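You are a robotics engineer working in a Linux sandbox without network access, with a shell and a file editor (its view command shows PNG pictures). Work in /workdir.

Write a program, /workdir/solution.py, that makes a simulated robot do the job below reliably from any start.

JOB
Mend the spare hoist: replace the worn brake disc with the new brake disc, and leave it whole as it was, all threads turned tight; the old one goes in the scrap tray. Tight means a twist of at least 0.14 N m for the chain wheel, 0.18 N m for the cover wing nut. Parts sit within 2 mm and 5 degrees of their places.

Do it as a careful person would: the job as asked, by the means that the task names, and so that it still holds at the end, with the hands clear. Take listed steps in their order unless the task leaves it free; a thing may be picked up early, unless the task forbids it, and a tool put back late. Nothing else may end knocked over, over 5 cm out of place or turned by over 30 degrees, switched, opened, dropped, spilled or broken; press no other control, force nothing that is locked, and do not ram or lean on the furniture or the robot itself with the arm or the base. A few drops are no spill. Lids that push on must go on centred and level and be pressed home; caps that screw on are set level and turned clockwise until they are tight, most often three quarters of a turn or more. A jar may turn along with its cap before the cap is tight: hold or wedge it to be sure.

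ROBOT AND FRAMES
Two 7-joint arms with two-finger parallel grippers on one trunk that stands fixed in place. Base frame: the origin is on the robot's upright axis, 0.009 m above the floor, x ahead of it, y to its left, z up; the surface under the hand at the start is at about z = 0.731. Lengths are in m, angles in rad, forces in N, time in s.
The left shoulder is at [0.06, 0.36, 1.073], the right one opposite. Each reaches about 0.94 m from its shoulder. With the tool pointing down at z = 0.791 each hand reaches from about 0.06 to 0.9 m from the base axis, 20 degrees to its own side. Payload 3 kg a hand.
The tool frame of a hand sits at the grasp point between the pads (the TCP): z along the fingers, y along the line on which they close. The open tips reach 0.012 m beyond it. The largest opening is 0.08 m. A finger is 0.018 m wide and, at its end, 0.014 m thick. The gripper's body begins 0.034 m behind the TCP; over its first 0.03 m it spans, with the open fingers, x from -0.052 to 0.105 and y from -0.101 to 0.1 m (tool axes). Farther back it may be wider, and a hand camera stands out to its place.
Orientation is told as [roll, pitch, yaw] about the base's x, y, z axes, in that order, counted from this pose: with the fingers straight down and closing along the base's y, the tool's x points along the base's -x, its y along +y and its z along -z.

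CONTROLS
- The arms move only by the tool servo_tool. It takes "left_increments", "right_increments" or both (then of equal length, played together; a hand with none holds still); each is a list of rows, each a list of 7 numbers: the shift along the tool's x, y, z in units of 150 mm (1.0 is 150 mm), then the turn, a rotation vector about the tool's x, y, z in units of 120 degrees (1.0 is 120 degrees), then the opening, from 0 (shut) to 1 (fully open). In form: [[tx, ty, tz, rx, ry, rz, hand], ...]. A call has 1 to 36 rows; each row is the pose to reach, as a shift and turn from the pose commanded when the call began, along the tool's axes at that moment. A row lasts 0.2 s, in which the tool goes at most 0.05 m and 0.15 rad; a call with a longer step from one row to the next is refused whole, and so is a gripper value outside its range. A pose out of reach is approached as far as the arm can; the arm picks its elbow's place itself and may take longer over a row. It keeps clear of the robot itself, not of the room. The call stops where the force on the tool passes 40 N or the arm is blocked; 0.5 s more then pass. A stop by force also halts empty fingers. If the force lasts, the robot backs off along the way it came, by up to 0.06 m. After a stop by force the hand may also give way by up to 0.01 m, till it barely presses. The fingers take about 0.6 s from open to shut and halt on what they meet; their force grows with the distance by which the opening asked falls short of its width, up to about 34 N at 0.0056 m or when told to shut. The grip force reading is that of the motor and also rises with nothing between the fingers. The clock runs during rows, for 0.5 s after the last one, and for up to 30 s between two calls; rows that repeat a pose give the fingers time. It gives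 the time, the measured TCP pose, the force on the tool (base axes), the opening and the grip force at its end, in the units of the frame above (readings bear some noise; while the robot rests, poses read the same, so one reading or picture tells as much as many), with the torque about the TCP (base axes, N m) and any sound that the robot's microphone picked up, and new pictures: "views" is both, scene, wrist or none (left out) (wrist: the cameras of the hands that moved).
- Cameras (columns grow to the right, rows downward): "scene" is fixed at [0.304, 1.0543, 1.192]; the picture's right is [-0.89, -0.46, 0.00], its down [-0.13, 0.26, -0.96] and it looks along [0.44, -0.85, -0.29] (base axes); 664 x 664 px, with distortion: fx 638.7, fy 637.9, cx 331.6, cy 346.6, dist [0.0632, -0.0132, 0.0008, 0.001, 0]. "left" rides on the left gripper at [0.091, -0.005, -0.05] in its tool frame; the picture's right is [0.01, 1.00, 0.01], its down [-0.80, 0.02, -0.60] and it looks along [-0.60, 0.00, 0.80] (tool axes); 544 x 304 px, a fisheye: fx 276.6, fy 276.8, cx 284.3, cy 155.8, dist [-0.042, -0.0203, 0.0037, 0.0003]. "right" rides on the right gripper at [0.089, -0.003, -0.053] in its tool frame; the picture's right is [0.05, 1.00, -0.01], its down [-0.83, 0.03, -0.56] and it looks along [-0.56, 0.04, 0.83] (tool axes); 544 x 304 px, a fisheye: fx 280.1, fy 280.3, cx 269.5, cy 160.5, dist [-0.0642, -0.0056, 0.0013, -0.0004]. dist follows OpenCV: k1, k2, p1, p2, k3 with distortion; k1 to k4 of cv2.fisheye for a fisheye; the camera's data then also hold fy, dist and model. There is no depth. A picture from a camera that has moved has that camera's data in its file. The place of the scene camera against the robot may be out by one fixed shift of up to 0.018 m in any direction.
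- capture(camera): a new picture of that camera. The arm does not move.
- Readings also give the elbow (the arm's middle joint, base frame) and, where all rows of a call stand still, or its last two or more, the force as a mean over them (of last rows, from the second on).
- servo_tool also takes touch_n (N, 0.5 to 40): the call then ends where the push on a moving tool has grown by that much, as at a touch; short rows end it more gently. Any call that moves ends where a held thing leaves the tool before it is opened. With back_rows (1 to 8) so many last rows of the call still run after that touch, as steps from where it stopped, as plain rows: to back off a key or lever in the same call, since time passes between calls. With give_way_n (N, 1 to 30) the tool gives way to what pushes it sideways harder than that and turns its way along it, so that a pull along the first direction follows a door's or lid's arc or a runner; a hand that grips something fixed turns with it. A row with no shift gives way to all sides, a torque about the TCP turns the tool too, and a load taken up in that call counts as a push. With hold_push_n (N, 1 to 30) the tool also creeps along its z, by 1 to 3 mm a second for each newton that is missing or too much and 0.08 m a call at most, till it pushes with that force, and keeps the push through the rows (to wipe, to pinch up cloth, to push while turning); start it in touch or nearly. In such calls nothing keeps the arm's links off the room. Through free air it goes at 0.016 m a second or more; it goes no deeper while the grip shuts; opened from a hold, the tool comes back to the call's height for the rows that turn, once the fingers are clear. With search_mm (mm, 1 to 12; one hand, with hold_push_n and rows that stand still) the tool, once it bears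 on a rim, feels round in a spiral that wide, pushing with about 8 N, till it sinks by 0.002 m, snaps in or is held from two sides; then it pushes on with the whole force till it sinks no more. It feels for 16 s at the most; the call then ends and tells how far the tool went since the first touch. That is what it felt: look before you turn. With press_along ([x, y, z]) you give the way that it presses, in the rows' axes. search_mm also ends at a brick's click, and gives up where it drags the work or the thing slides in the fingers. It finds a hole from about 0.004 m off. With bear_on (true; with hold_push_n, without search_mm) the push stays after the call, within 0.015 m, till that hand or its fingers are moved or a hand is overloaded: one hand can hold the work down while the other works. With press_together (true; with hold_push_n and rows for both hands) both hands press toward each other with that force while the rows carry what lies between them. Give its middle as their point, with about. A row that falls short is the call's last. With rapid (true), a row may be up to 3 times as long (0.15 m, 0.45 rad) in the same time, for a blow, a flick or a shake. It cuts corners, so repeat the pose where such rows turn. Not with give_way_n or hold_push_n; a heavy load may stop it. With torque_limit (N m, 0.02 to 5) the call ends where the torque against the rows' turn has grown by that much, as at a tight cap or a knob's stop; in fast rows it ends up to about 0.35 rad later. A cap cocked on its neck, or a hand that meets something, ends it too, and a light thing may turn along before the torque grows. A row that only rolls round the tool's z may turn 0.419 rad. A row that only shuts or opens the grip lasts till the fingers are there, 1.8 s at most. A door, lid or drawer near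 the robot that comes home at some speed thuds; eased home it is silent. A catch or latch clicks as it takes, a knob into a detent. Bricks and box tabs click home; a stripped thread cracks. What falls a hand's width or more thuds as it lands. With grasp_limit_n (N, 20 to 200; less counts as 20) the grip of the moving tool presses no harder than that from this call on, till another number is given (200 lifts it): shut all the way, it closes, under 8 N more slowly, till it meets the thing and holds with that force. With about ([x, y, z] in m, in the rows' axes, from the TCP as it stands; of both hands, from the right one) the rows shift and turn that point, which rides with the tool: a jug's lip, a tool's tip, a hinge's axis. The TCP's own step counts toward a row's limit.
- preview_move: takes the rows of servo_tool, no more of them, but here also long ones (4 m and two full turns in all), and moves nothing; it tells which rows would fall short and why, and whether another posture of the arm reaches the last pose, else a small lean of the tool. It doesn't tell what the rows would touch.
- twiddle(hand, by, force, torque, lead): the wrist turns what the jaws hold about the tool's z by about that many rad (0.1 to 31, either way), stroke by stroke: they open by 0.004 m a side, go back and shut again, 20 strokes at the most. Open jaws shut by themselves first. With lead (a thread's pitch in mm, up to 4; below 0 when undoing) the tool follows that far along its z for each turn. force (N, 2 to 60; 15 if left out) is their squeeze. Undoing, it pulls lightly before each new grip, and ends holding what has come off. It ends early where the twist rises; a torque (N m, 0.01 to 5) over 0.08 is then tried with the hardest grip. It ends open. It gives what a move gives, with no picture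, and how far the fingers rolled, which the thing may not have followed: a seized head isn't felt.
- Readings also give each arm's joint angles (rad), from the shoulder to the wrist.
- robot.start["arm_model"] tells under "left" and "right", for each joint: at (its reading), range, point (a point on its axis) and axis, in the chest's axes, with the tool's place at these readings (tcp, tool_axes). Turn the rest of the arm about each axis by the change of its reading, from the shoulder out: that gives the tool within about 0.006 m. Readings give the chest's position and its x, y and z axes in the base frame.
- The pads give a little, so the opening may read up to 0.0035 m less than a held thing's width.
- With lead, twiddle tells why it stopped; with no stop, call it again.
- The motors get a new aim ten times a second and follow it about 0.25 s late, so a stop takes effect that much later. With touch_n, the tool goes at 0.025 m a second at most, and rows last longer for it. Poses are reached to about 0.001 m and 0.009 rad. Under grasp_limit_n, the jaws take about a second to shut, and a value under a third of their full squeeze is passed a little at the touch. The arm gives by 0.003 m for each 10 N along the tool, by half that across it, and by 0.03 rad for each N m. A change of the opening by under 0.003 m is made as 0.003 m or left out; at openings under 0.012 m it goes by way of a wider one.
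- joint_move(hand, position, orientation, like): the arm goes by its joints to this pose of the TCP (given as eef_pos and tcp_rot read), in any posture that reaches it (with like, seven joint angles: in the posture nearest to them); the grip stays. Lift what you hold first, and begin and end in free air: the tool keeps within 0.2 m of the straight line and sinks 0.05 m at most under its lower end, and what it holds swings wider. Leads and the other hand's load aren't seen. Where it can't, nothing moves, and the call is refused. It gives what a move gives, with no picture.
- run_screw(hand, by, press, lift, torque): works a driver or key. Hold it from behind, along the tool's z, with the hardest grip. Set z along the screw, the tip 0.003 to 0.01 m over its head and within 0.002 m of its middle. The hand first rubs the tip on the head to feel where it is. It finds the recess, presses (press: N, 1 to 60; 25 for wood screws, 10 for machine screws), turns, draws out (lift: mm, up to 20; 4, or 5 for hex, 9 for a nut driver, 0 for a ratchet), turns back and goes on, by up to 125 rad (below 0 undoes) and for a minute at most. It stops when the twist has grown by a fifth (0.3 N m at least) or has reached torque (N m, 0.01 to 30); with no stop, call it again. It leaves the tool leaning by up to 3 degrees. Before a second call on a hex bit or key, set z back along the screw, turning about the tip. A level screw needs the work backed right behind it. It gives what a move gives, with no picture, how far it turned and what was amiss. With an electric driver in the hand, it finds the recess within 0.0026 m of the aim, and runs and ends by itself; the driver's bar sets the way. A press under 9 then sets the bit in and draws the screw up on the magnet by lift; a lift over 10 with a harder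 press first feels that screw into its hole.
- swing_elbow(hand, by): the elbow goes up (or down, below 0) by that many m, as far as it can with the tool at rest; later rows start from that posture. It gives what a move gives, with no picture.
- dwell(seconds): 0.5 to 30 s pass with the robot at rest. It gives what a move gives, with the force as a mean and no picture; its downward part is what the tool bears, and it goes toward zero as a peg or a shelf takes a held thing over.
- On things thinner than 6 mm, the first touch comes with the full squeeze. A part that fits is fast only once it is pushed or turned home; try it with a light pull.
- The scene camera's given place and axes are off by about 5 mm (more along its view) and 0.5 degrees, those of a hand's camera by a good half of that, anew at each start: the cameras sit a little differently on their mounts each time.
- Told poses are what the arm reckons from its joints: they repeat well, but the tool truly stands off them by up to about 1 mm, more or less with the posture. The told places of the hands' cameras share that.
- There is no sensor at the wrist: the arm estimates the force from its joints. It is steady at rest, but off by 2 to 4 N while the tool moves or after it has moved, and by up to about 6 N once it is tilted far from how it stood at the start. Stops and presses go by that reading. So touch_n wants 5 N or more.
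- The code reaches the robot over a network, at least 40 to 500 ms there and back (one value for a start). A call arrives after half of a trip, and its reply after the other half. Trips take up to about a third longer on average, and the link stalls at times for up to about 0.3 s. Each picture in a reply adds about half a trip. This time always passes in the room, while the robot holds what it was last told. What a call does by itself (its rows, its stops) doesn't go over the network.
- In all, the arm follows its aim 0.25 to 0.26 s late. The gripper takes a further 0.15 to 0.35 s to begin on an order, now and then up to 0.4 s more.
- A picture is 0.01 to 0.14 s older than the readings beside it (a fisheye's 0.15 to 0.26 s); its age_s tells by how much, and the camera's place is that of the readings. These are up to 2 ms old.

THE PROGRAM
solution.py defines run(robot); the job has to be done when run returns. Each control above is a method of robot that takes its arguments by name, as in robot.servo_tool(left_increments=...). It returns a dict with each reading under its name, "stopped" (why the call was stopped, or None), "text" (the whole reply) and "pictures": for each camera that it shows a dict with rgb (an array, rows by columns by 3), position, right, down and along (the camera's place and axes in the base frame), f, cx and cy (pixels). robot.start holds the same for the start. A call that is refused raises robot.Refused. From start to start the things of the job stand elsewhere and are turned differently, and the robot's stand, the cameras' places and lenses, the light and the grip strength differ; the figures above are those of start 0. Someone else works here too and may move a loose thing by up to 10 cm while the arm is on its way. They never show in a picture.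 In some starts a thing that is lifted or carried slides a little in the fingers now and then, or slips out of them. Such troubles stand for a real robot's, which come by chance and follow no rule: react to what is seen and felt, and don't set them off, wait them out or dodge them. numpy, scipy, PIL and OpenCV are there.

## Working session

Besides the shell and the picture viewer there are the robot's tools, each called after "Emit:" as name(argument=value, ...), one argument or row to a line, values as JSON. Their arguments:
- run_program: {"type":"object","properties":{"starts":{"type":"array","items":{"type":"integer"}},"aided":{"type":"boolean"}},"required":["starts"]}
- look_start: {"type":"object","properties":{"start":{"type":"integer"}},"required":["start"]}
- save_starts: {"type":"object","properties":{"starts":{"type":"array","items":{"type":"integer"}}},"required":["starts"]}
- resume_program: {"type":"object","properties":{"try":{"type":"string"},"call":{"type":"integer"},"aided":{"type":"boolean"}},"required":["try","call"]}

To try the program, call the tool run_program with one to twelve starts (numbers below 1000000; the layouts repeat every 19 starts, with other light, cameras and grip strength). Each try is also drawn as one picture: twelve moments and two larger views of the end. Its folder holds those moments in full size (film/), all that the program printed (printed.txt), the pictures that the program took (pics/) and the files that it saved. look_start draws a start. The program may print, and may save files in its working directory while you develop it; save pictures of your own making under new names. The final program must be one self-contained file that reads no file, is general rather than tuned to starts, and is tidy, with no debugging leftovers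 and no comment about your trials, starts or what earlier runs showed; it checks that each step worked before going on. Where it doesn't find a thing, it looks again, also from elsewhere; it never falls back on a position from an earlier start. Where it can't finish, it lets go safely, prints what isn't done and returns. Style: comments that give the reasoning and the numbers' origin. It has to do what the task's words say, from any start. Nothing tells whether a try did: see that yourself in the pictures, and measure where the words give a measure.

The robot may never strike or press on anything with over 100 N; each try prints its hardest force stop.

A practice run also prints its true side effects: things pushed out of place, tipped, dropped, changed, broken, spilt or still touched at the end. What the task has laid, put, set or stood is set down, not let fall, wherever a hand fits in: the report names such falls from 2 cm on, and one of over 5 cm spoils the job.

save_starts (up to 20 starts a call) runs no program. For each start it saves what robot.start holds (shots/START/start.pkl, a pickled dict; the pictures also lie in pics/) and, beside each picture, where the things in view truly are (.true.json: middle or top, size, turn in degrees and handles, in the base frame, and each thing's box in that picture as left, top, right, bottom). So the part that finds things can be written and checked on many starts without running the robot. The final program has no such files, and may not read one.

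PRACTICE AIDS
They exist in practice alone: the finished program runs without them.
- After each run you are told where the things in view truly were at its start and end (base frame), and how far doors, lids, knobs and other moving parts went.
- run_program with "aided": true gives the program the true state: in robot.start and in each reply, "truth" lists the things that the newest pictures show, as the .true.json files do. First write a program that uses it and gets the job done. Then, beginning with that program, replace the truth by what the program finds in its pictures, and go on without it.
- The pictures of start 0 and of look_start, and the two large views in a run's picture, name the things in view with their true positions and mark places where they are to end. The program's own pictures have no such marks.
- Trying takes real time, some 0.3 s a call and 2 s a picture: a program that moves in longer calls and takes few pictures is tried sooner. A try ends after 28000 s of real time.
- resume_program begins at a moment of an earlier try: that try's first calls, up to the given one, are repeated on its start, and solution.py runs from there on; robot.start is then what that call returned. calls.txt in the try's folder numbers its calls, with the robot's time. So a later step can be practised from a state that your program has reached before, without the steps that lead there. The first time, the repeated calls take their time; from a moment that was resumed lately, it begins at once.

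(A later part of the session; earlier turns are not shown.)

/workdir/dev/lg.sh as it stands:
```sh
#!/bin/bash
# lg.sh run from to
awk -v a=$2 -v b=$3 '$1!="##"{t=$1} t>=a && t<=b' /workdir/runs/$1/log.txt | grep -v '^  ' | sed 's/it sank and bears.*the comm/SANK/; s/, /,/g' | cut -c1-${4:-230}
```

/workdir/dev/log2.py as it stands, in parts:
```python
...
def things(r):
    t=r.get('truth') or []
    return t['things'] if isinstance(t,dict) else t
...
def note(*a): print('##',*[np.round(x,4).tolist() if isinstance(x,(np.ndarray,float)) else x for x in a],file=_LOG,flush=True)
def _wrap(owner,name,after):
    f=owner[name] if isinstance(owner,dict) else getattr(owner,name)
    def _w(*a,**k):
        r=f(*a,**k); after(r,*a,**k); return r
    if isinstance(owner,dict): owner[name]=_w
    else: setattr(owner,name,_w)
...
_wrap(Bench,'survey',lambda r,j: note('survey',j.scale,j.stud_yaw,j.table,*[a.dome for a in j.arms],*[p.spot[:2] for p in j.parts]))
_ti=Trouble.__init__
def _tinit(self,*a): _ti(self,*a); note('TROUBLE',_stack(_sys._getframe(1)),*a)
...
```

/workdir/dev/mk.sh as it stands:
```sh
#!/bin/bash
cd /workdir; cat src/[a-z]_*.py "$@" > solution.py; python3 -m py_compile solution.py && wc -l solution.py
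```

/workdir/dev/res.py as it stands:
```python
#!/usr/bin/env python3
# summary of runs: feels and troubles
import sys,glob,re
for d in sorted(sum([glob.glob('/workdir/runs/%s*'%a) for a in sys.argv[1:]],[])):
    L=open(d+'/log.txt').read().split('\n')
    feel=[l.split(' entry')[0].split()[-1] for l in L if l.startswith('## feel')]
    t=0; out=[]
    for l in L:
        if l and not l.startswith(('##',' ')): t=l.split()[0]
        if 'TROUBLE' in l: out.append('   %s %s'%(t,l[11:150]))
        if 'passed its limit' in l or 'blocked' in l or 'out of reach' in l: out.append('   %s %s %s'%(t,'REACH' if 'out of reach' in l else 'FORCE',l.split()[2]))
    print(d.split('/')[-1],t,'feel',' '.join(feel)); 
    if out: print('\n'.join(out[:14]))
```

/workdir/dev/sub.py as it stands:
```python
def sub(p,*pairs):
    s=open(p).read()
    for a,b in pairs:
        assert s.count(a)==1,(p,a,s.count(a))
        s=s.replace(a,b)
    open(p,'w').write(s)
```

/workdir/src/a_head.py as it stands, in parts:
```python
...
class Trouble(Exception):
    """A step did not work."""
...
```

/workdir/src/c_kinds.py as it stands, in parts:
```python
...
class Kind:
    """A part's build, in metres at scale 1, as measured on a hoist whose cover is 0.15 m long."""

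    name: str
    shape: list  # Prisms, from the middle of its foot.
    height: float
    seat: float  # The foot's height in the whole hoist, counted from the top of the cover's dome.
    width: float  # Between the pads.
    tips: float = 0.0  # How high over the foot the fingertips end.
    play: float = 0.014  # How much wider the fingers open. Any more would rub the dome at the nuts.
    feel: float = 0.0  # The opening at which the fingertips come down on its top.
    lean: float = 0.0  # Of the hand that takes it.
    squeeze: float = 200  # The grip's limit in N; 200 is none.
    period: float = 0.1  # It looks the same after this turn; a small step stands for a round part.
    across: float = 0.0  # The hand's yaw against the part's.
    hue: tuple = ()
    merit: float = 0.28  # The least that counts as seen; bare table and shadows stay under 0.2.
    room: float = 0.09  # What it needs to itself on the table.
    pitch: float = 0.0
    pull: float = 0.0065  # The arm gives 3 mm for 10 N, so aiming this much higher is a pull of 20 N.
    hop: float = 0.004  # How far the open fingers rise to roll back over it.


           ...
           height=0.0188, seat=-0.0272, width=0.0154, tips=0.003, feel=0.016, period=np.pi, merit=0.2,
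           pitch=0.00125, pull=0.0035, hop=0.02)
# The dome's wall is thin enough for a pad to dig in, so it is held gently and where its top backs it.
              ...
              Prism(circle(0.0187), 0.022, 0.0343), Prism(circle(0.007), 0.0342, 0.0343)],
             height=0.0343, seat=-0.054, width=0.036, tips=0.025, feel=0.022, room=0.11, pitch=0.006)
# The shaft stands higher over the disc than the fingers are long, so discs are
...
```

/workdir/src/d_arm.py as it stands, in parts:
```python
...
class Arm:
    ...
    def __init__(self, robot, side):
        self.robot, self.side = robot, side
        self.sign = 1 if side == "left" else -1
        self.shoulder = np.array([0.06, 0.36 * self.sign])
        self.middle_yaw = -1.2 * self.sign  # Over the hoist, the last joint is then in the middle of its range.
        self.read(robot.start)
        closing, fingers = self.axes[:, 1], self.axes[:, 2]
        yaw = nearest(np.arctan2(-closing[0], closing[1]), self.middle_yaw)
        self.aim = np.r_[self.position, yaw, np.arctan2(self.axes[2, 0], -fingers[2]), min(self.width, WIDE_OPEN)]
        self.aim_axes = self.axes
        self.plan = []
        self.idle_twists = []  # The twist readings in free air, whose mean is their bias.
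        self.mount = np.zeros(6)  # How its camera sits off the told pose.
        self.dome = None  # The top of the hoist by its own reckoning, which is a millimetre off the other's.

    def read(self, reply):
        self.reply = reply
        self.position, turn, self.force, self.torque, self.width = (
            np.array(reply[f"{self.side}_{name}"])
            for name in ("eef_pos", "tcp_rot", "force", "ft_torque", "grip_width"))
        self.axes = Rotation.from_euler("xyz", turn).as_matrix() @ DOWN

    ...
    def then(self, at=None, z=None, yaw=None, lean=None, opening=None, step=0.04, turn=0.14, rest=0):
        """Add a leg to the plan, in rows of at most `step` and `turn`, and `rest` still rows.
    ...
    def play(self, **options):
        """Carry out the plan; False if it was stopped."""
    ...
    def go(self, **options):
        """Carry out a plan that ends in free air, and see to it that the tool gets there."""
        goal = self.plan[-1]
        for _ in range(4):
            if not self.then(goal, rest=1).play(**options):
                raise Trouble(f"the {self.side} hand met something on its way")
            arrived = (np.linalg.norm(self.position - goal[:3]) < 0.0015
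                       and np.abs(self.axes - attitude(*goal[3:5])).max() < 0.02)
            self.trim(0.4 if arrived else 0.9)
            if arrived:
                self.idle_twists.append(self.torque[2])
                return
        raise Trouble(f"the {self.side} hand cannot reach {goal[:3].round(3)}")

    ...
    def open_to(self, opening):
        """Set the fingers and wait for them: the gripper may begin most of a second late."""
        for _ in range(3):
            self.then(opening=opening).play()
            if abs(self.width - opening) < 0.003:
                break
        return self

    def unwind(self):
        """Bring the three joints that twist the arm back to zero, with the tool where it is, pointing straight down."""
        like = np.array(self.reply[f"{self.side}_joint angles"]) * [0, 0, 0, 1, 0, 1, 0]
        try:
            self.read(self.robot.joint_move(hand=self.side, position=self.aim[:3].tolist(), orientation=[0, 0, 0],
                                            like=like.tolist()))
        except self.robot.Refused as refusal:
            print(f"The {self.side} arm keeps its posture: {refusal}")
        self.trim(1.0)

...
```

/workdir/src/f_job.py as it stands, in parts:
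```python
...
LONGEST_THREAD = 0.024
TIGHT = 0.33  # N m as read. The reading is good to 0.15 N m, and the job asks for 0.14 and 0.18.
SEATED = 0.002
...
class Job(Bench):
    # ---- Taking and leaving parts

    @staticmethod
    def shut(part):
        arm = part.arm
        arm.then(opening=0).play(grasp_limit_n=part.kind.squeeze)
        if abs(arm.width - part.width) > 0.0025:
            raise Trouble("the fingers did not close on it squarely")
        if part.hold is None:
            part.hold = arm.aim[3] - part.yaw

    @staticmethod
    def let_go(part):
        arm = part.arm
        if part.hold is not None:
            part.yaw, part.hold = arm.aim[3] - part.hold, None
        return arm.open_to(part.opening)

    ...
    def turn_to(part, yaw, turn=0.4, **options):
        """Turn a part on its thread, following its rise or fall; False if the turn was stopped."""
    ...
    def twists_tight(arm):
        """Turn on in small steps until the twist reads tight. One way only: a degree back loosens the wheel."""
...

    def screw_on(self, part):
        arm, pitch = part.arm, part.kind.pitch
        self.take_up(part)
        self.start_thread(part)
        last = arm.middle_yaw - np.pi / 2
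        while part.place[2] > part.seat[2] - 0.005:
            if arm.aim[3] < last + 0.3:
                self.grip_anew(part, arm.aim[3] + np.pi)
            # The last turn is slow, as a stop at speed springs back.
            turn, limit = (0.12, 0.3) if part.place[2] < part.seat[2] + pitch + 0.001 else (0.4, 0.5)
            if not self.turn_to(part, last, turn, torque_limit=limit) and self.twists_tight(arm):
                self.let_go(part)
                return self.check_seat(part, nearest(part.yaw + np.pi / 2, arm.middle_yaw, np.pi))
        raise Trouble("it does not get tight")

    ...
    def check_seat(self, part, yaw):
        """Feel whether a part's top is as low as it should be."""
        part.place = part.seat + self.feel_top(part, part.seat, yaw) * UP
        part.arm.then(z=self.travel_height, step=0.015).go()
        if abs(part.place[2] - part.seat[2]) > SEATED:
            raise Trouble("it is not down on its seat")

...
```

```bash
cd /workdir && dev/lg.sh 029_start6 880 905 250; dev/lg.sh 029_start4 490 512 250; grep -h "twists_tight\|screw_on/let_go" runs/029_start{1,10}/log.txt | sed 's/, /,/g' | awk '{print $1,$3,$5,$7,$8,$10,$11}' | cut -c1-150
```

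```text
880 R screw_on/twists_tight p=[0.7066,-0.0663,0.8845] r=[-0.002,0.0,0.55] F=[0.1,-0.4,1.7] Tz=0.39 w=0.0365/30 j=[2.1,1.0,1.2,-0.6]   [('wheel',0.707,-0.065,0.844,137.0,0)]
882 R screw_on/twists_tight p=[0.7066,-0.0663,0.8845] r=[-0.002,0.0,0.532] F=[0.9,-0.7,0.8] Tz=0.29 w=0.0365/30 j=[2.1,1.0,1.2,-0.6]   [('wheel',0.707,-0.065,0.844,136.0,0)]
883 R screw_on/twists_tight p=[0.7066,-0.0663,0.8845] r=[-0.002,0.0,0.511] F=[-0.8,-0.9,0.4] Tz=0.25 w=0.0365/30 j=[2.1,1.0,1.2,-0.5]   [('wheel',0.707,-0.065,0.844,135.0,0)]
884 R screw_on/twists_tight p=[0.7066,-0.0664,0.8845] r=[-0.002,0.0,0.489] F=[0.3,-0.1,0.3] Tz=0.30 w=0.0365/30 j=[2.1,1.0,1.2,-0.5]   [('wheel',0.707,-0.065,0.844,133.0,0)]
885 R screw_on/twists_tight p=[0.7066,-0.0664,0.8845] r=[-0.002,0.0,0.477] F=[0.3,-1.0,0.0] Tz=0.19 w=0.0365/30 j=[2.1,1.0,1.2,-0.5]   
886 R screw_on/twists_tight p=[0.7067,-0.0663,0.8845] r=[-0.002,0.0,0.462] F=[0.7,-0.2,0.4] Tz=0.63 w=0.0365/30 j=[2.1,1.0,1.2,-0.5]   
887 R screw_on/twists_tight p=[0.7068,-0.0663,0.8845] r=[-0.002,0.0,0.447] F=[0.6,-0.1,0.4] Tz=0.58 w=0.0367/30 j=[2.1,1.0,1.2,-0.5]   
889 R screw_on/twists_tight p=[0.7067,-0.0664,0.8845] r=[-0.002,0.0,0.358] F=[-0.2,-0.9,0.7] Tz=0.60 w=0.0373/30 j=[2.1,1.0,1.2,-0.4]   
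890 R screw_on/let_go/open_to p=[0.7067,-0.0663,0.8845] r=[-0.002,0.0,0.349] F=[0.3,0.0,0.1] Tz=0.09 w=0.0513/0 j=[2.1,1.0,1.2,-0.4]   
892 R screw_on/check_seat/feel_top/travel p=[0.7062,-0.0649,0.9594] r=[0.0,0.0,0.609] F=[0.1,-0.7,1.1] Tz=0.29 w=0.0223/0 j=[2.0,0.9,1.3,-0.6]   
896 R check_seat/feel_top/travel/creep p=[0.7063,-0.0653,0.9034] r=[0.0,0.0,0.609] F=[1.1,0.2,1.0] Tz=0.08 w=0.0223/0 j=[2.1,0.9,1.2,-0.6]   
899 R screw_on/check_seat/feel_top/touch p=[0.7065,-0.0654,0.8894] r=[0.0,0.002,0.609] F=[1.0,-1.3,2.6] Tz=0.06 w=0.0223/0 j=[2.1,1.0,1.2,-0.6] TOUCH  
900 R screw_on/check_seat/feel_top/touch p=[0.7064,-0.0655,0.8894] r=[0.0,0.002,0.609] F=[0.7,-1.5,2.7] Tz=0.03 w=0.0223/0 j=[2.1,1.0,1.2,-0.6] TOUCH  
## feel chain wheel -2.0 entry 0.0165
903 R screw_on/check_seat p=[0.7063,-0.0649,0.9591] r=[0.0,0.0,0.609] F=[0.8,-0.4,0.0] Tz=0.23 w=0.0223/0 j=[2.0,0.9,1.3,-0.6]   
## TROUBLE screw_on/check_seat it is not down on its seat
904 R free_hand/let_go/open_to p=[0.7063,-0.0649,0.9591] r=[0.0,0.0,0.609] F=[0.8,-0.4,0.0] Tz=0.22 w=0.0513/0 j=[2.0,0.9,1.3,-0.6]   
905 R free_hand p=[0.7063,-0.0649,0.9591] r=[0.0,0.0,0.609] F=[0.8,-0.4,0.0] Tz=0.23 w=0.0513/0 j=[2.0,0.9,1.3,-0.6]   
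490 R put_aside/set_down/travel p=[0.4706,-0.008,0.9565] r=[0.0,0.0,2.772] F=[-1.2,2.0,0.2] Tz=-0.06 w=0.0148/31 j=[1.2,-0.4,0.8,-1.8]   [('nut',0.471,-0.008,0.941,-22.0,0)]
498 R put_aside/set_down/travel/creep p=[0.4705,-0.0073,0.78] r=[0.0,0.0,2.772] F=[0.5,1.7,1.0] Tz=0.13 w=0.0148/31 j=[0.7,-0.8,0.6,-1.5]   [('nut',0.471,-0.007,0.764,-22.0,0)]
504 R put_aside/set_down/touch p=[0.4706,-0.0078,0.7551] r=[0.0,0.0,2.772] F=[0.4,1.6,1.6] Tz=-0.02 w=0.0148/30 j=[0.7,-0.9,0.6,-1.5] the force on the tool passed its limit at 40 N (the readings  [('nut',0.471,-0.008,0.74,-22.0,0)]
505 R put_aside/set_down/touch p=[0.4708,-0.0078,0.7551] r=[0.0,0.0,2.772] F=[-0.2,1.0,3.3] Tz=-0.01 w=0.0148/31 j=[0.7,-0.9,0.6,-1.5] TOUCH  [('nut',0.471,-0.008,0.739,-22.0,0)]
507 R put_aside/set_down/let_go/open_to p=[0.4708,-0.0078,0.755] r=[0.0,0.0,2.772] F=[0.3,1.5,1.8] Tz=-0.01 w=0.0288/0 j=[0.7,-0.9,0.6,-1.5]   
509 R put_aside/set_down p=[0.4707,-0.0075,0.8053] r=[0.0,0.0,2.772] F=[0.3,0.9,-0.4] Tz=-0.05 w=0.0288/0 j=[0.8,-0.8,0.6,-1.5]   
874 screw_on/twists_tight r=[0.0,0.002,-1.752] Tz=0.58 w=0.0338/42  
875 screw_on/twists_tight r=[0.0,0.0,-1.77] Tz=0.78 w=0.0342/42  
877 screw_on/twists_tight r=[0.0,0.002,-1.852] Tz=0.59 w=0.0347/42  
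878 screw_on/let_go/open_to r=[0.0,0.001,-1.87] Tz=0.15 w=0.0486/0  
1134 screw_on/twists_tight r=[0.0,0.0,-0.763] Tz=0.17 w=0.0146/42 [('nut',0.736,0.103,0.872,-40.0,0)] 
1136 screw_on/twists_tight r=[0.0,0.0,-0.782] Tz=0.20 w=0.0146/42 [('nut',0.736,0.103,0.872,-41.0,0)] 
1137 screw_on/twists_tight r=[0.0,0.0,-0.804] Tz=0.18 w=0.0146/42 [('nut',0.736,0.103,0.872,-42.0,0)] 
1138 screw_on/twists_tight r=[0.0,0.0,-0.82] Tz=0.33 w=0.0146/42 [('nut',0.736,0.103,0.872,-43.0,0)] 
1139 screw_on/twists_tight r=[0.0,0.0,-0.845] Tz=0.11 w=0.0146/42 [('nut',0.736,0.103,0.872,-44.0,0)] 
1140 screw_on/twists_tight r=[0.0,0.0,-0.866] Tz=0.20 w=0.0146/42 [('nut',0.736,0.103,0.872,-45.0,0)] 
1141 screw_on/twists_tight r=[0.0,0.0,-0.885] Tz=0.26 w=0.0146/42 [('nut',0.736,0.103,0.872,-46.0,0)] 
1142 screw_on/twists_tight r=[0.0,0.0,-0.908] Tz=0.02 w=0.0146/42 [('nut',0.736,0.103,0.872,-48.0,0)] 
1143 screw_on/twists_tight r=[0.0,0.0,-0.923] Tz=-0.01 w=0.0146/41 [('nut',0.736,0.103,0.872,-49.0,0)] 
1144 screw_on/twists_tight r=[0.0,0.0,-0.944] Tz=0.10 w=0.0146/42 [('nut',0.736,0.103,0.872,-50.0,0)] 
1145 screw_on/twists_tight r=[0.0,0.0,-0.969] Tz=0.16 w=0.0145/42 [('nut',0.736,0.103,0.872,-51.0,0)] 
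1146 screw_on/twists_tight r=[0.0,0.0,-0.986] Tz=0.25 w=0.0145/42 [('nut',0.736,0.103,0.872,-52.0,0)] 
1147 screw_on/twists_tight r=[0.0,0.0,-1.002] Tz=0.01 w=0.0145/42 [('nut',0.736,0.103,0.872,-53.0,0)] 
1148 screw_on/twists_tight r=[0.0,0.0,-1.026] Tz=0.08 w=0.0145/42 [('nut',0.736,0.103,0.872,-54.0,0)] 
1149 screw_on/twists_tight r=[0.0,0.0,-1.044] Tz=0.10 w=0.0145/41 [('nut',0.736,0.103,0.872,-55.0,0)] 
1150 screw_on/twists_tight r=[0.0,0.0,-1.066] Tz=0.21 w=0.0145/42 [('nut',0.736,0.103,0.872,-57.0,0)] 
1151 screw_on/twists_tight r=[0.0,0.0,-1.084] Tz=0.16 w=0.0145/42 [('nut',0.736,0.103,0.872,-58.0,0)] 
1152 screw_on/twists_tight r=[0.0,0.0,-1.107] Tz=0.15 w=0.0145/42 [('nut',0.736,0.103,0.872,-59.0,0)] 
1153 screw_on/twists_tight r=[0.0,0.0,-1.124] Tz=0.17 w=0.0145/42 [('nut',0.736,0.103,0.872,-60.0,0)] 
1154 screw_on/twists_tight r=[0.0,0.0,-1.148] Tz=0.22 w=0.0145/41 [('nut',0.736,0.103,0.872,-61.0,0)] 
1155 screw_on/twists_tight r=[0.0,0.0,-1.166] Tz=0.20 w=0.0145/42 [('nut',0.736,0.103,0.872,-62.0,0)] 
1156 screw_on/twists_tight r=[0.0,0.0,-1.183] Tz=0.05 w=0.0145/42 [('nut',0.736,0.103,0.872,-63.0,0)] 
1157 screw_on/twists_tight r=[0.0,0.0,-1.206] Tz=0.34 w=0.0145/42 [('nut',0.736,0.103,0.872,-64.0,0)] 
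1158 screw_on/twists_tight r=[0.0,0.0,-1.224] Tz=0.08 w=0.0145/42 [('nut',0.736,0.103,0.872,-65.0,0)] 
1159 screw_on/twists_tight r=[0.0,0.0,-1.246] Tz=0.15 w=0.0145/42 [('nut',0.736,0.103,0.872,-67.0,0)] 
1160 screw_on/twists_tight r=[0.0,0.0,-1.263] Tz=0.21 w=0.0145/42 [('nut',0.736,0.103,0.872,-68.0,0)] 
1161 screw_on/twists_tight r=[0.0,0.0,-1.288] Tz=0.17 w=0.0145/42 [('nut',0.736,0.103,0.872,-69.0,0)] 
1162 screw_on/twists_tight r=[0.0,0.0,-1.304] Tz=0.07 w=0.0145/42 [('nut',0.736,0.103,0.872,-70.0,0)] 
1163 screw_on/twists_tight r=[0.002,0.0,-1.328] Tz=0.18 w=0.0145/42 [('nut',0.736,0.103,0.872,-71.0,0)] 
1164 screw_on/twists_tight r=[0.002,0.0,-1.346] Tz=0.07 w=0.0145/43 [('nut',0.736,0.103,0.872,-72.0,0)] 
1165 screw_on/twists_tight r=[0.002,0.0,-1.363] Tz=0.24 w=0.0145/42 [('nut',0.736,0.103,0.872,-73.0,0)] 
1166 screw_on/twists_tight r=[0.002,0.0,-1.387] Tz=0.07 w=0.0145/42 [('nut',0.736,0.103,0.872,-74.0,0)] 
1179 screw_on/twists_tight r=[-0.002,-0.002,0.0] Tz=0.08 w=0.0145/42 [('nut',0.736,0.103,0.871,-175.0,0)] 
1180 screw_on/twists_tight r=[-0.002,-0.002,-0.018] Tz=0.05 w=0.0145/42 [('nut',0.736,0.103,0.871,-176.0,0)] 
1182 screw_on/twists_tight r=[-0.002,-0.002,-0.042] Tz=0.29 w=0.0145/42 [('nut',0.736,0.103,0.871,-177.0,0)] 
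1183 screw_on/twists_tight r=[-0.002,-0.002,-0.059] Tz=0.24 w=0.0145/42 [('nut',0.736,0.103,0.871,-178.0,0)] 
1184 screw_on/twists_tight r=[-0.001,-0.002,-0.082] Tz=0.18 w=0.0145/42 [('nut',0.736,0.103,0.871,-179.0,0)] 
1185 screw_on/twists_tight r=[-0.002,-0.002,-0.101] Tz=0.11 w=0.0145/42 [('nut',0.736,0.103,0.871,180.0,0)] 
1186 screw_on/twists_tight r=[-0.002,-0.002,-0.119] Tz=0.17 w=0.0145/42 [('nut',0.736,0.103,0.871,179.0,0)] 
1187 screw_on/twists_tight r=[-0.002,-0.002,-0.141] Tz=0.10 w=0.0145/42 [('nut',0.736,0.103,0.871,178.0,0)] 
1188 screw_on/twists_tight r=[-0.002,-0.002,-0.16] Tz=0.16 w=0.0145/42 [('nut',0.736,0.103,0.871,177.0,0)] 
1189 screw_on/twists_tight r=[-0.002,-0.002,-0.181] Tz=0.20 w=0.0145/42 [('nut',0.736,0.103,0.871,175.0,0)] 
1190 screw_on/twists_tight r=[-0.002,-0.001,-0.201] Tz=0.17 w=0.0145/42 [('nut',0.736,0.103,0.871,174.0,0)] 
1191 screw_on/twists_tight r=[-0.002,-0.002,-0.223] Tz=0.25 w=0.0145/42 [('nut',0.736,0.103,0.871,173.0,0)] 
1192 screw_on/twists_tight r=[-0.002,-0.002,-0.241] Tz=0.13 w=0.0145/42 [('nut',0.736,0.103,0.871,172.0,0)] 
1193 screw_on/twists_tight r=[-0.002,-0.002,-0.258] Tz=0.21 w=0.0145/42 [('nut',0.736,0.103,0.871,171.0,0)] 
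1194 screw_on/twists_tight r=[-0.002,-0.002,-0.283] Tz=0.17 w=0.0145/42 [('nut',0.736,0.103,0.871,170.0,0)] 
1195 screw_on/twists_tight r=[-0.002,-0.002,-0.3] Tz=0.12 w=0.0145/42 [('nut',0.736,0.103,0.871,169.0,0)] 
1196 screw_on/twists_tight r=[-0.001,-0.002,-0.324] Tz=0.15 w=0.0145/42 [('nut',0.736,0.103,0.871,168.0,0)] 
1197 screw_on/twists_tight r=[-0.001,-0.002,-0.341] Tz=0.15 w=0.0145/43 [('nut',0.736,0.103,0.871,167.0,0)] 
1198 screw_on/twists_tight r=[-0.002,-0.002,-0.359] Tz=0.04 w=0.0145/42 [('nut',0.736,0.103,0.871,166.0,0)] 
1199 screw_on/twists_tight r=[-0.002,-0.002,-0.382] Tz=-0.02 w=0.0145/42 [('nut',0.736,0.103,0.871,164.0,0)] 
1200 screw_on/twists_tight r=[-0.002,-0.002,-0.4] Tz=0.01 w=0.0145/42 [('nut',0.736,0.103,0.871,163.0,0)] 
1201 screw_on/twists_tight r=[-0.002,0.0,-0.424] Tz=0.03 w=0.0145/42 [('nut',0.736,0.103,0.871,162.0,0)] 
1202 screw_on/twists_tight r=[-0.002,0.0,-0.442] Tz=0.10 w=0.0145/42 [('nut',0.736,0.103,0.871,161.0,0)] 
1203 screw_on/twists_tight r=[-0.002,0.0,-0.463] Tz=0.24 w=0.0145/42 [('nut',0.736,0.103,0.871,160.0,0)] 
1204 screw_on/twists_tight r=[-0.002,0.0,-0.48] Tz=0.30 w=0.0145/42 [('nut',0.736,0.103,0.871,159.0,0)] 
1205 screw_on/twists_tight r=[-0.001,0.0,-0.503] Tz=0.19 w=0.0145/42 [('nut',0.736,0.103,0.871,158.0,0)] 
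1206 screw_on/twists_tight r=[0.0,0.0,-0.522] Tz=0.09 w=0.0145/42 [('nut',0.736,0.103,0.871,157.0,0)] 
1207 screw_on/twists_tight r=[0.0,0.0,-0.545] Tz=0.07 w=0.0145/42 [('nut',0.736,0.103,0.871,156.0,0)] 
1208 screw_on/twists_tight r=[0.0,0.0,-0.564] Tz=0.13 w=0.0145/42 [('nut',0.736,0.103,0.871,155.0,0)] 
1209 screw_on/twists_tight r=[0.0,0.0,-0.581] Tz=0.04 w=0.0145/42 [('nut',0.736,0.103,0.871,154.0,0)] 
1210 screw_on/twists_tight r=[0.0,0.0,-0.604] Tz=0.11 w=0.0145/42 [('nut',0.736,0.103,0.871,152.0,0)] 
1211 screw_on/twists_tight r=[0.0,0.0,-0.621] Tz=0.13 w=0.0145/42 [('nut',0.736,0.103,0.871,151.0,0)] 
1240 screw_on/twists_tight r=[0.002,0.003,-1.082] Tz=0.19 w=0.0136/42  
1240 screw_on/twists_tight r=[0.002,0.002,-1.103] Tz=0.40 w=0.0138/42  
1242 screw_on/twists_tight r=[0.002,0.002,-1.124] Tz=0.52 w=0.0138/42  
1243 screw_on/twists_tight r=[0.002,0.002,-1.14] Tz=0.46 w=0.0138/42  
1244 screw_on/twists_tight r=[0.0,0.002,-1.218] Tz=0.32 w=0.0138/42 [('nut',0.736,0.103,0.87,138.0,0)] 
1246 screw_on/let_go/open_to r=[0.0,0.002,-1.227] Tz=-0.07 w=0.0287/0  
1434 screw_on/twists_tight r=[0.002,-0.002,1.222] Tz=0.06 w=0.0136/42  
1435 screw_on/twists_tight r=[0.002,-0.003,1.206] Tz=0.17 w=0.0138/42  
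1436 screw_on/twists_tight r=[0.002,-0.003,1.183] Tz=0.31 w=0.0138/42 [('nut',0.729,-0.02,0.87,-88.0,0)] 
1437 screw_on/twists_tight r=[0.002,-0.003,1.164] Tz=0.19 w=0.0138/42  
1438 screw_on/twists_tight r=[0.002,-0.004,1.142] Tz=0.18 w=0.0138/42 [('nut',0.729,-0.02,0.87,-89.0,0)] 
1439 screw_on/twists_tight r=[0.002,-0.003,1.126] Tz=0.24 w=0.0138/42 [('nut',0.729,-0.02,0.87,-90.0,0)] 
1440 screw_on/twists_tight r=[0.002,-0.004,1.105] Tz=0.27 w=0.0138/42 [('nut',0.729,-0.02,0.87,-91.0,0)] 
1442 screw_on/twists_tight r=[0.002,-0.003,1.086] Tz=0.20 w=0.0138/42 [('nut',0.729,-0.02,0.87,-92.0,0)] 
1442 screw_on/twists_tight r=[0.001,-0.003,1.065] Tz=0.34 w=0.0138/42  
1444 screw_on/twists_tight r=[0.002,-0.004,1.046] Tz=0.24 w=0.0138/42 [('nut',0.729,-0.02,0.87,-93.0,0)] 
1445 screw_on/twists_tight r=[0.002,-0.003,1.026] Tz=0.25 w=0.0138/42  
1446 screw_on/twists_tight r=[0.0,-0.005,1.007] Tz=0.26 w=0.0138/42 [('nut',0.729,-0.02,0.87,-94.0,0)] 
1447 screw_on/twists_tight r=[0.0,-0.005,0.989] Tz=0.24 w=0.0139/42 [('nut',0.729,-0.02,0.87,-95.0,0)] 
1448 screw_on/twists_tight r=[0.0,-0.005,0.97] Tz=0.20 w=0.0139/42  
1449 screw_on/twists_tight r=[0.0,-0.005,0.951] Tz=0.39 w=0.0139/42 [('nut',0.729,-0.02,0.87,-96.0,0)] 
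1450 screw_on/twists_tight r=[0.0,0.0,0.93] Tz=0.42 w=0.0139/42 [('nut',0.729,-0.02,0.87,-97.0,0)] 
1451 screw_on/twists_tight r=[0.0,0.0,0.908] Tz=0.46 w=0.0139/42 [('nut',0.729,-0.02,0.87,-98.0,0)] 
1452 screw_on/twists_tight r=[0.0,-0.002,0.892] Tz=0.35 w=0.0139/42 [('nut',0.729,-0.02,0.87,-99.0,0)] 
1453 screw_on/twists_tight r=[0.0,-0.002,0.871] Tz=0.44 w=0.0139/42 [('nut',0.729,-0.02,0.87,-100.0,0)] 
1454 screw_on/twists_tight r=[0.0,-0.002,0.848] Tz=0.53 w=0.0141/42 [('nut',0.729,-0.02,0.87,-101.0,0)] 
1456 screw_on/twists_tight r=[0.0,-0.002,0.771] Tz=0.46 w=0.0141/42 [('nut',0.729,-0.02,0.87,-105.0,0)] 
1457 screw_on/let_go/open_to r=[0.0,-0.002,0.761] Tz=0.02 w=0.0291/0  
802 screw_on/twists_tight r=[0.0,0.0,-1.248] Tz=0.32 w=0.0365/38 [('wheel',0.656,0.036,0.861,-177.0,0)] 
803 screw_on/twists_tight r=[0.0,0.0,-1.266] Tz=0.36 w=0.0365/38 [('wheel',0.656,0.036,0.861,-178.0,0)] 
804 screw_on/twists_tight r=[0.0,0.0,-1.286] Tz=0.38 w=0.0365/38 [('wheel',0.656,0.036,0.861,-179.0,0)] 
805 screw_on/twists_tight r=[0.0,0.0,-1.303] Tz=0.44 w=0.0365/38 [('wheel',0.656,0.036,0.861,180.0,0)] 
806 screw_on/twists_tight r=[0.0,0.0,-1.326] Tz=0.47 w=0.0365/38 [('wheel',0.656,0.036,0.861,179.0,0)] 
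808 screw_on/twists_tight r=[0.0,0.0,-1.405] Tz=0.30 w=0.0365/38 [('wheel',0.656,0.036,0.861,174.0,0)] 
809 screw_on/let_go/open_to r=[0.0,0.0,-1.405] Tz=0.27 w=0.0516/0  
1111 screw_on/twists_tight r=[0.002,0.002,-1.878] Tz=0.14 w=0.0146/38  
1112 screw_on/twists_tight r=[0.002,0.002,-1.899] Tz=0.29 w=0.0149/38  
1113 screw_on/twists_tight r=[0.002,0.002,-1.919] Tz=0.22 w=0.0149/38  
1114 screw_on/twists_tight r=[0.002,0.002,-1.939] Tz=0.25 w=0.0149/38  
1115 screw_on/twists_tight r=[0.002,0.0,-1.956] Tz=0.20 w=0.0149/38 [('nut',0.651,0.101,0.887,94.0,0)] 
1116 screw_on/twists_tight r=[0.002,0.0,-1.976] Tz=0.23 w=0.0149/38  
1117 screw_on/twists_tight r=[0.002,0.0,-1.995] Tz=0.33 w=0.0151/38  
1118 screw_on/twists_tight r=[0.002,0.0,-2.013] Tz=0.25 w=0.0151/38 [('nut',0.651,0.101,0.887,93.0,0)] 
1119 screw_on/twists_tight r=[0.002,0.0,-2.032] Tz=0.27 w=0.0151/38  
1120 screw_on/twists_tight r=[0.004,0.0,-2.055] Tz=0.34 w=0.0151/38 [('nut',0.651,0.101,0.887,92.0,0)] 
1121 screw_on/twists_tight r=[0.0,-0.002,-2.074] Tz=0.25 w=0.0154/38  
1122 screw_on/twists_tight r=[0.002,0.0,-2.091] Tz=0.30 w=0.0154/38 [('nut',0.651,0.101,0.887,91.0,0)] 
1123 screw_on/twists_tight r=[0.005,0.002,-2.115] Tz=0.34 w=0.0154/39  
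1124 screw_on/twists_tight r=[0.002,0.0,-2.133] Tz=0.45 w=0.0154/38 [('nut',0.651,0.101,0.887,90.0,0)] 
1125 screw_on/twists_tight r=[0.002,0.0,-2.154] Tz=0.41 w=0.0157/38 [('nut',0.651,0.101,0.887,89.0,0)] 
1126 screw_on/twists_tight r=[0.003,0.002,-2.173] Tz=0.46 w=0.0157/38 [('nut',0.651,0.101,0.887,88.0,0)] 
1127 screw_on/twists_tight r=[0.002,0.001,-2.192] Tz=0.45 w=0.0157/38 [('nut',0.651,0.101,0.887,87.0,0)] 
1128 screw_on/twists_tight r=[0.005,0.004,-2.209] Tz=0.50 w=0.0157/38  
1129 screw_on/twists_tight r=[0.005,0.002,-2.229] Tz=0.54 w=0.0157/38 [('nut',0.651,0.101,0.887,86.0,0)] 
1130 screw_on/twists_tight r=[0.003,0.002,-2.253] Tz=0.44 w=0.0157/38 [('nut',0.651,0.101,0.887,84.0,0)] 
1131 screw_on/twists_tight r=[0.001,0.0,-2.271] Tz=0.49 w=0.0157/38  
1132 screw_on/twists_tight r=[0.004,0.0,-2.288] Tz=0.40 w=0.0157/38 [('nut',0.651,0.101,0.887,83.0,0)] 
1133 screw_on/twists_tight r=[0.005,0.0,-2.305] Tz=0.47 w=0.0157/38 [('cover',0.656,0.035,0.87,-85.0,0),('nut',0.651,0.101,0.887,82.0,0)] 
1134 screw_on/twists_tight r=[0.004,-0.003,-2.327] Tz=0.47 w=0.0159/38 [('nut',0.651,0.101,0.887,81.0,0)] 
1134 screw_on/twists_tight r=[0.005,-0.003,-2.344] Tz=0.59 w=0.0159/38 [('nut',0.651,0.101,0.887,80.0,0)] 
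1136 screw_on/twists_tight r=[0.007,-0.003,-2.426] Tz=0.81 w=0.0159/38 [('nut',0.651,0.101,0.887,75.0,0)] 
1138 screw_on/let_go/open_to r=[0.0,-0.002,-2.447] Tz=-0.08 w=0.03/0  
1324 screw_on/twists_tight r=[-0.001,0.003,0.918] Tz=0.06 w=0.0157/38  
1325 screw_on/twists_tight r=[0.0,0.003,0.902] Tz=0.09 w=0.0157/37  
1326 screw_on/twists_tight r=[0.0,0.0,0.883] Tz=0.05 w=0.0157/38  
1326 screw_on/twists_tight r=[0.0,0.0,0.861] Tz=0.10 w=0.0157/38  
1328 screw_on/twists_tight r=[0.0,0.0,0.841] Tz=0.07 w=0.0157/38  
1328 screw_on/twists_tight r=[0.002,0.0,0.82] Tz=0.11 w=0.0154/38  
1329 screw_on/twists_tight r=[0.002,0.0,0.799] Tz=0.02 w=0.0154/38  
1330 screw_on/twists_tight r=[0.002,0.0,0.779] Tz=-0.07 w=0.0154/38  
1331 screw_on/twists_tight r=[0.002,0.0,0.759] Tz=-0.02 w=0.0154/38  
1332 screw_on/twists_tight r=[0.0,0.0,0.738] Tz=-0.11 w=0.0151/38  
1333 screw_on/twists_tight r=[0.0,0.0,0.719] Tz=-0.02 w=0.0151/38  
1334 screw_on/twists_tight r=[0.0,0.002,0.696] Tz=0.05 w=0.0151/38  
1335 screw_on/twists_tight r=[0.0,0.0,0.677] Tz=-0.07 w=0.0149/37  
1336 screw_on/twists_tight r=[0.0,0.0,0.656] Tz=-0.23 w=0.0149/38  
1337 screw_on/twists_tight r=[0.0,0.002,0.639] Tz=-0.09 w=0.0149/38  
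1338 screw_on/twists_tight r=[0.0,0.002,0.622] Tz=-0.01 w=0.0149/38  
1339 screw_on/twists_tight r=[0.0,0.002,0.602] Tz=-0.04 w=0.0146/38  
1340 screw_on/twists_tight r=[0.0,0.002,0.585] Tz=0.10 w=0.0146/38  
1341 screw_on/twists_tight r=[0.0,0.002,0.56] Tz=0.05 w=0.0146/38 [('nut',0.661,-0.03,0.887,55.0,0)] 
1342 screw_on/twists_tight r=[0.0,0.001,0.541] Tz=0.00 w=0.0146/38 [('nut',0.661,-0.03,0.887,54.0,0)] 
1343 screw_on/twists_tight r=[0.0,0.002,0.525] Tz=0.18 w=0.0146/38 [('nut',0.661,-0.03,0.887,53.0,0)] 
1344 screw_on/twists_tight r=[0.0,0.002,0.503] Tz=0.10 w=0.0146/38 [('nut',0.661,-0.03,0.887,52.0,0)] 
1345 screw_on/twists_tight r=[0.0,0.002,0.482] Tz=0.02 w=0.0149/38 [('nut',0.661,-0.03,0.887,51.0,0)] 
1346 screw_on/twists_tight r=[0.0,0.002,0.463] Tz=-0.02 w=0.0149/38 [('nut',0.661,-0.03,0.887,50.0,0)] 
1347 screw_on/twists_tight r=[0.0,0.002,0.445] Tz=0.12 w=0.0149/37  
1348 screw_on/twists_tight r=[0.0,0.002,0.422] Tz=0.26 w=0.0149/38 [('nut',0.661,-0.03,0.887,49.0,0)] 
1349 screw_on/twists_tight r=[0.0,0.002,0.407] Tz=0.19 w=0.0149/37 [('nut',0.661,-0.03,0.887,48.0,0)] 
1350 screw_on/twists_tight r=[0.0,0.002,0.382] Tz=0.26 w=0.0149/38 [('nut',0.661,-0.03,0.887,47.0,0)] 
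1351 screw_on/twists_tight r=[0.0,0.002,0.363] Tz=0.05 w=0.0149/38  
1352 screw_on/twists_tight r=[0.0,0.001,0.344] Tz=0.16 w=0.0149/38 [('nut',0.661,-0.03,0.887,46.0,0)] 
1352 screw_on/twists_tight r=[0.0,0.001,0.325] Tz=0.20 w=0.0149/38 [('nut',0.661,-0.03,0.887,45.0,0)] 
1354 screw_on/twists_tight r=[0.0,0.002,0.307] Tz=0.16 w=0.0149/38  
1356 screw_on/twists_tight r=[0.0,0.0,0.108] Tz=0.24 w=0.0151/38  
1357 screw_on/twists_tight r=[0.0,0.0,0.091] Tz=0.30 w=0.0151/38  
1358 screw_on/twists_tight r=[0.0,0.0,0.075] Tz=0.28 w=0.0154/38  
1359 screw_on/twists_tight r=[-0.002,0.0,0.054] Tz=0.45 w=0.0154/38  
1360 screw_on/twists_tight r=[-0.002,-0.002,-0.025] Tz=0.40 w=0.0157/38 [('nut',0.661,-0.03,0.887,32.0,0)] 
1361 screw_on/let_go/open_to r=[-0.002,-0.002,-0.042] Tz=-0.06 w=0.0297/0  
```

```bash
cd /workdir && grep -n ' 80[789]\.' runs/029_start10/calls.txt;  grep -n ' 87[78]\.\| 124[56]\.' runs/029_start1/calls.txt; cat > dev/exp_t.py <<'E'

def run(robot):
    job=Job(robot); arm=job.arms[0]
    def wy(n='chain wheel'): return [o['yaw'] for o in things(arm.reply) if o['name']==n]
    def tz(n=6):
        v=[]
        for _ in range(n):
            arm.read(robot.dwell(seconds=0.5)); v.append(arm.torque[2])
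        return '%.2f±%.2f'%(np.mean(v),np.std(v))
    v=[]
    for _ in range(8): arm.read(robot.dwell(seconds=3)); v.append(arm.torque[2])
    print('dwell3',np.round(v,2))
    print('open',tz(10),wy())
    op=float(arm.width)
    arm.then(opening=0).play(); print('shut',tz(),arm.width,wy())
    def turn(d,n,t=0.02):
        for k in range(n):
            arm.then(yaw=arm.aim[3]+d,z=arm.aim[2]+(d*0.00095 if abs(d)>0.05 else 0),turn=t,rest=1).play(); print(' %.3f %.3f'%(arm.aim[3],arm.yaw),tz(),arm.width,wy(),end=' |')
        print()
    turn(-0.15,8)
    arm.open_to(op); print('open',tz(10),wy())
    arm.then(opening=0).play(); print('shut',tz(),arm.width,wy())
    turn(0.004,12)
    arm.open_to(op); print('open',tz(10),wy())
E
dev/mk.sh dev/log2.py dev/exp_t.py
```

```text
363:363 808.0 s servo_tool
364:364 809.2 s servo_tool
384:384 878.1 s servo_tool
574:574 1245.5 s servo_tool
1074 solution.py
```

Emit:
resume_program(
  try="029_start10",
  call=364,
  aided=true,
)

```text
start 10: the program ran to its end; ended at 1045 s after 194 calls; force stops 0; side effects: none; picture: runs/030_start10/film.png
truly, at the start (base frame, m): bronze backing ring middle [0.656, 0.036, 0.841], turned -86.0 degrees; ratchet middle [0.656, 0.036, 0.849], turned -86.0 degrees; new brake disc middle [0.585, 0.251, 0.767], turned -128.0 degrees; hoist cover middle [0.656, 0.036, 0.893], turned -86.0 degrees; chain wheel middle [0.656, 0.036, 0.877], turned -86.0 degrees; cover wing nut middle [0.651, 0.101, 0.899], turned -63.0 degrees; cover wing nut middle [0.661, -0.03, 0.898], turned 50.0 degrees; worn brake disc middle [0.656, 0.036, 0.856], turned -86.0 degrees; hoist scrap top [0.702, -0.219, 0.752], turned -76.0 degrees; disc rest middle [0.583, 0.255, 0.756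], turned -115.0 degrees; scrap tray middle [0.702, -0.219, 0.762], turned -76.0 degrees
truly, at the end (base frame, m): bronze backing ring middle [0.656, 0.036, 0.841], turned -86.0 degrees; ratchet middle [0.656, 0.036, 0.849], turned -86.0 degrees; new brake disc middle [0.657, 0.035, 0.856], turned -142.0 degrees; hoist cover middle [0.406, 0.285, 0.771], turned -85.0 degrees; chain wheel middle [0.656, 0.036, 0.877], turned 109.0 degrees; shaft cap middle [0.466, -0.074, 0.756], turned -93.0 degrees; cover wing nut middle [0.446, 0.145, 0.758], turned -157.0 degrees; cover wing nut middle [0.466, -0.164, 0.758], turned -23.0 degrees; worn brake disc middle [0.704, -0.218, 0.755], turned -100.0 degrees; hoist scrap top [0.702, -0.219, 0.752], turned -76.0 degrees; disc rest middle [0.584, 0.253, 0.756], turned -115.0 degrees; scrap tray middle [0.702, -0.219, 0.762], turned -76.0 degrees; hoist leaflet middle [0.925, 0.225, 0.874], turned -73.0 degrees
dwell3 [0.27 0.28 0.28 0.27 0.27 0.28 0.27 0.26]
open 0.26±0.01 [174.0]
shut 0.28±0.01 0.0365 [174.0]
 -1.555 -1.553 0.15±0.03 0.0365 [166.0] | -1.705 -1.709 0.20±0.02 0.0365 [157.0] | -1.855 -1.855 0.06±0.03 0.0365 [149.0] | -2.005 -2.003 0.08±0.01 0.0365 [140.0] | -2.155 -2.152 0.02±0.01 0.0365 [132.0] | -2.305 -2.302 0.10±0.02 0.0365 [123.0] | -2.455 -2.447 0.47±0.02 0.0365 [115.0] | -2.605 -2.580 0.79±0.10 0.0367 [109.0] |
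open 0.07±0.01 [109.0]
shut 0.33±0.11 0.0367 [109.0]
 -2.601 -2.599 0.38±0.11 0.0367 [109.0] | -2.597 -2.597 0.15±0.08 0.0367 [109.0] | -2.593 -2.592 0.20±0.12 0.0367 [109.0] | -2.589 -2.588 0.26±0.10 0.0367 [109.0] | -2.585 -2.585 0.22±0.14 0.0367 [109.0] | -2.581 -2.581 0.16±0.08 0.0367 [109.0] | -2.577 -2.576 0.21±0.13 0.0367 [109.0] | -2.573 -2.573 0.37±0.09 0.0367 [109.0] | -2.569 -2.569 0.24±0.11 0.0367 [109.0] | -2.565 -2.564 0.19±0.11 0.0365 [109.0] | -2.561 -2.562 0.22±0.11 0.0365 [109.0] | -2.557 -2.559 0.10±0.09 0.0365 [109.0] |
open 0.09±0.01 [109.0]
```

```bash
cd /workdir && python3 - <<'E'
import sys; sys.path.insert(0,'dev')
from sub import sub
s=open('src/f_job.py').read()
a=s.index("    @staticmethod\n    def twists_tight"); b=s.index("    def screw_on")
s=s[:a]+'''    def twists_tight(self, part):
        """Turn on a little and let go; whether that was against enough twist. If not, take hold again.

        Each move leaves another bias of up to 0.3 N m in the reading, so the
        twist is taken as the reading's drop when only the fingers open.
        """
        arm = part.arm
        self.turn_to(part, arm.aim[3] - 0.15, 0.02)
        if arm.twist() - self.let_go(part).twist() >= TIGHT:
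            return True
        self.shut(part)
        return False

'''+s[b:]
open('src/f_job.py','w').write(s)
sub('src/f_job.py',
("""self.twists_tight(arm):
                self.let_go(part)
""","""self.twists_tight(part):
"""),
("TIGHT = 0.33  # N m as read. The reading is good to 0.15 N m, and the job asks for 0.14 and 0.18.","TIGHT = 0.35  # N m. The job asks for 0.14 and 0.18, and the measure is good to about 0.1."),
("if abs(part.place[2] - part.seat[2]) > SEATED:","if part.place[2] > part.seat[2] + SEATED:"))
sub('src/d_arm.py',
("        self.idle_twists = []  # The twist readings in free air, whose mean is their bias.\n",""),
("                self.idle_twists.append(self.torque[2])\n",""),
("""    def unwind(self):""","""    def twist(self):
        \"\"\"The mean reading of the twist against a clockwise turn; it jitters while the fingers hold something fast.\"\"\"
        return np.mean([self.robot.dwell(seconds=0.5)[f"{self.side}_ft_torque"][2] for _ in range(4)])

    def unwind(self):"""))
sub('dev/log2.py',("_ti=Trouble.__init__","_wrap(Arm,'twist',lambda r,a: note('twist',float(r)))\n_ti=Trouble.__init__"))
sub('dev/res.py',("    t=0; out=[]","    tw=[float(l.split()[2]) for l in L if l.startswith('## twist')]; feel+=['| twist']+['%.2f'%(a-b) for a,b in zip(tw[::2],tw[1::2])]\n    t=0; out=[]"),
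("        if 'TROUBLE' in l:","        if 'crack' in l or 'thud' in l: out.append('   %s SOUND %s'%(t,l[l.index('heard'):][:40]))\n        if 'TROUBLE' in l:"))
E
cat > dev/exp_t.py <<'E'

def run(robot):
    job=Job(robot); arm=job.arms[0]
    def wy(n='cover wing nut'): return [o['yaw'] for o in things(arm.reply) if o['name']==n]
    op=float(arm.width)
    arm.then(opening=0).play()
    def turn(d,n,t=0.02):
        for k in range(n):
            arm.then(yaw=arm.aim[3]+d,turn=t,rest=1).play(); print(' %.2f %.2f'%(arm.yaw,arm.twist()),arm.width,wy(),[l for l in arm.reply['text'].split('\n') if 'heard' in l] or '',end=' |')
        print()
    turn(0.15,14)
    turn(-0.15,24)
    arm.open_to(0.05); print('open',arm.twist(),wy())
E
dev/mk.sh dev/log2.py dev/exp_t.py
```

```text
1066 solution.py
```

Emit:
resume_program(
  try="029_start1",
  call=574,
  aided=true,
)

```text
start 1: the program ran to its end; ended at 1517 s after 196 calls; force stops 0; side effects: none; picture: runs/031_start1/film.png
truly, at the start (base frame, m): bronze backing ring middle [0.733, 0.042, 0.828], turned -93.0 degrees; ratchet middle [0.733, 0.042, 0.835], turned -93.0 degrees; new brake disc middle [0.585, 0.236, 0.762], turned -125.0 degrees; hoist cover middle [0.733, 0.042, 0.876], turned -93.0 degrees; chain wheel middle [0.733, 0.042, 0.861], turned -93.0 degrees; cover wing nut middle [0.736, 0.103, 0.881], turned 163.0 degrees; cover wing nut middle [0.729, -0.02, 0.879], turned -93.0 degrees; hoist scrap top [0.671, -0.317, 0.745], turned -48.0 degrees; scrap tray middle [0.671, -0.317, 0.755], turned -48.0 degrees; disc rest middle [0.585, 0.236, 0.75], turned -123.0 degrees
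truly, at the end (base frame, m): bronze backing ring middle [0.733, 0.042, 0.828], turned -93.0 degrees; ratchet middle [0.733, 0.042, 0.835], turned -93.0 degrees; new brake disc middle [0.733, 0.041, 0.842], turned -147.0 degrees; hoist cover middle [0.733, 0.041, 0.876], turned -94.0 degrees; chain wheel middle [0.733, 0.042, 0.861], turned 156.0 degrees; cover wing nut middle [0.736, 0.103, 0.879], turned 65.0 degrees; cover wing nut middle [0.543, -0.159, 0.75], turned -24.0 degrees; worn brake disc middle [0.672, -0.317, 0.748], turned -116.0 degrees; hoist scrap top [0.671, -0.317, 0.745], turned -48.0 degrees; disc rest middle [0.585, 0.236, 0.75], turned -123.0 degrees; hoist leaflet middle [0.969, 0.222, 0.878], turned -86.0 degrees; scrap tray middle [0.671, -0.317, 0.755], turned -48.0 degrees
 -1.09 -0.11 0.0138 [138.0, -24.0]  | -0.93 -0.12 0.0138 [145.0, -24.0]  | -0.78 0.11 0.0138 [154.0, -24.0]  | -0.63 -0.01 0.0138 [164.0, -24.0]  | -0.48 -0.10 0.0138 [172.0, -24.0]  | -0.33 -0.15 0.0138 [-178.0, -24.0]  | -0.18 0.04 0.0138 [-169.0, -24.0]  | -0.03 0.06 0.0138 [-161.0, -24.0]  | 0.12 0.15 0.0138 [-152.0, -24.0]  | 0.27 -0.01 0.0136 [-143.0, -24.0]  | 0.42 -0.03 0.0136 [-134.0, -24.0]  | 0.57 0.05 0.0136 [-126.0, -24.0]  | 0.72 0.08 0.0136 [-117.0, -24.0]  | 0.87 -0.03 0.0136 [-108.0, -24.0]  |
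 0.72 0.19 0.0136 [-117.0, -24.0]  | 0.58 -0.09 0.0136 [-125.0, -24.0]  | 0.42 0.38 0.0136 [-134.0, -24.0]  | 0.28 0.09 0.0136 [-142.0, -24.0]  | 0.13 -0.02 0.0136 [-151.0, -24.0]  | -0.02 0.11 0.0136 [-159.0, -24.0]  | -0.17 0.04 0.0136 [-168.0, -24.0]  | -0.33 -0.01 0.0136 [-176.0, -24.0]  | -0.48 0.01 0.0136 [175.0, -24.0]  | -0.62 0.10 0.0136 [167.0, -24.0]  | -0.78 0.06 0.0136 [158.0, -24.0]  | -0.92 0.16 0.0136 [150.0, -24.0]  | -1.07 0.33 0.0138 [144.0, -24.0]  | -1.22 0.17 0.0138 [138.0, -24.0]  | -1.36 0.36 0.0141 [132.0, -24.0]  | -1.51 0.41 0.0143 [125.0, -24.0]  | -1.65 0.65 0.0145 [118.0, -24.0]  | -1.80 0.62 0.0146 [110.0, -24.0]  | -1.95 0.82 0.015 [102.0, -24.0]  | -2.09 0.95 0.0153 [94.0, -24.0]  | -2.23 1.17 0.0158 [88.0, -24.0]  | -2.38 1.02 0.0168 [81.0, -24.0]  | -2.53 1.12 0.018 [75.0, -24.0]  | -2.68 1.40 0.019 [68.0, -24.0]  |
open 0.2275 [65.0, -24.0]
```

```bash
cd /workdir && python3 - <<'E'
import sys; sys.path.insert(0,'dev')
from sub import sub
sub('src/f_job.py',
("TIGHT = 0.35  # N m. The job asks for 0.14 and 0.18, and the measure is good to about 0.1.\n",""),
(">= TIGHT:",">= part.kind.tight:"))
sub('src/c_kinds.py',
("    pitch: float = 0.0\n","    pitch: float = 0.0\n    tight: float = 0.0  # In N m: well over what the job asks, as the measure may be 0.2 too high.\n"),
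("pitch=0.00125, pull","pitch=0.00125, tight=0.55, pull"),
("room=0.11, pitch=0.006)","room=0.11, pitch=0.006, tight=0.35)"))
E
dev/mk.sh dev/log2.py
```

```text
1053 solution.py
```

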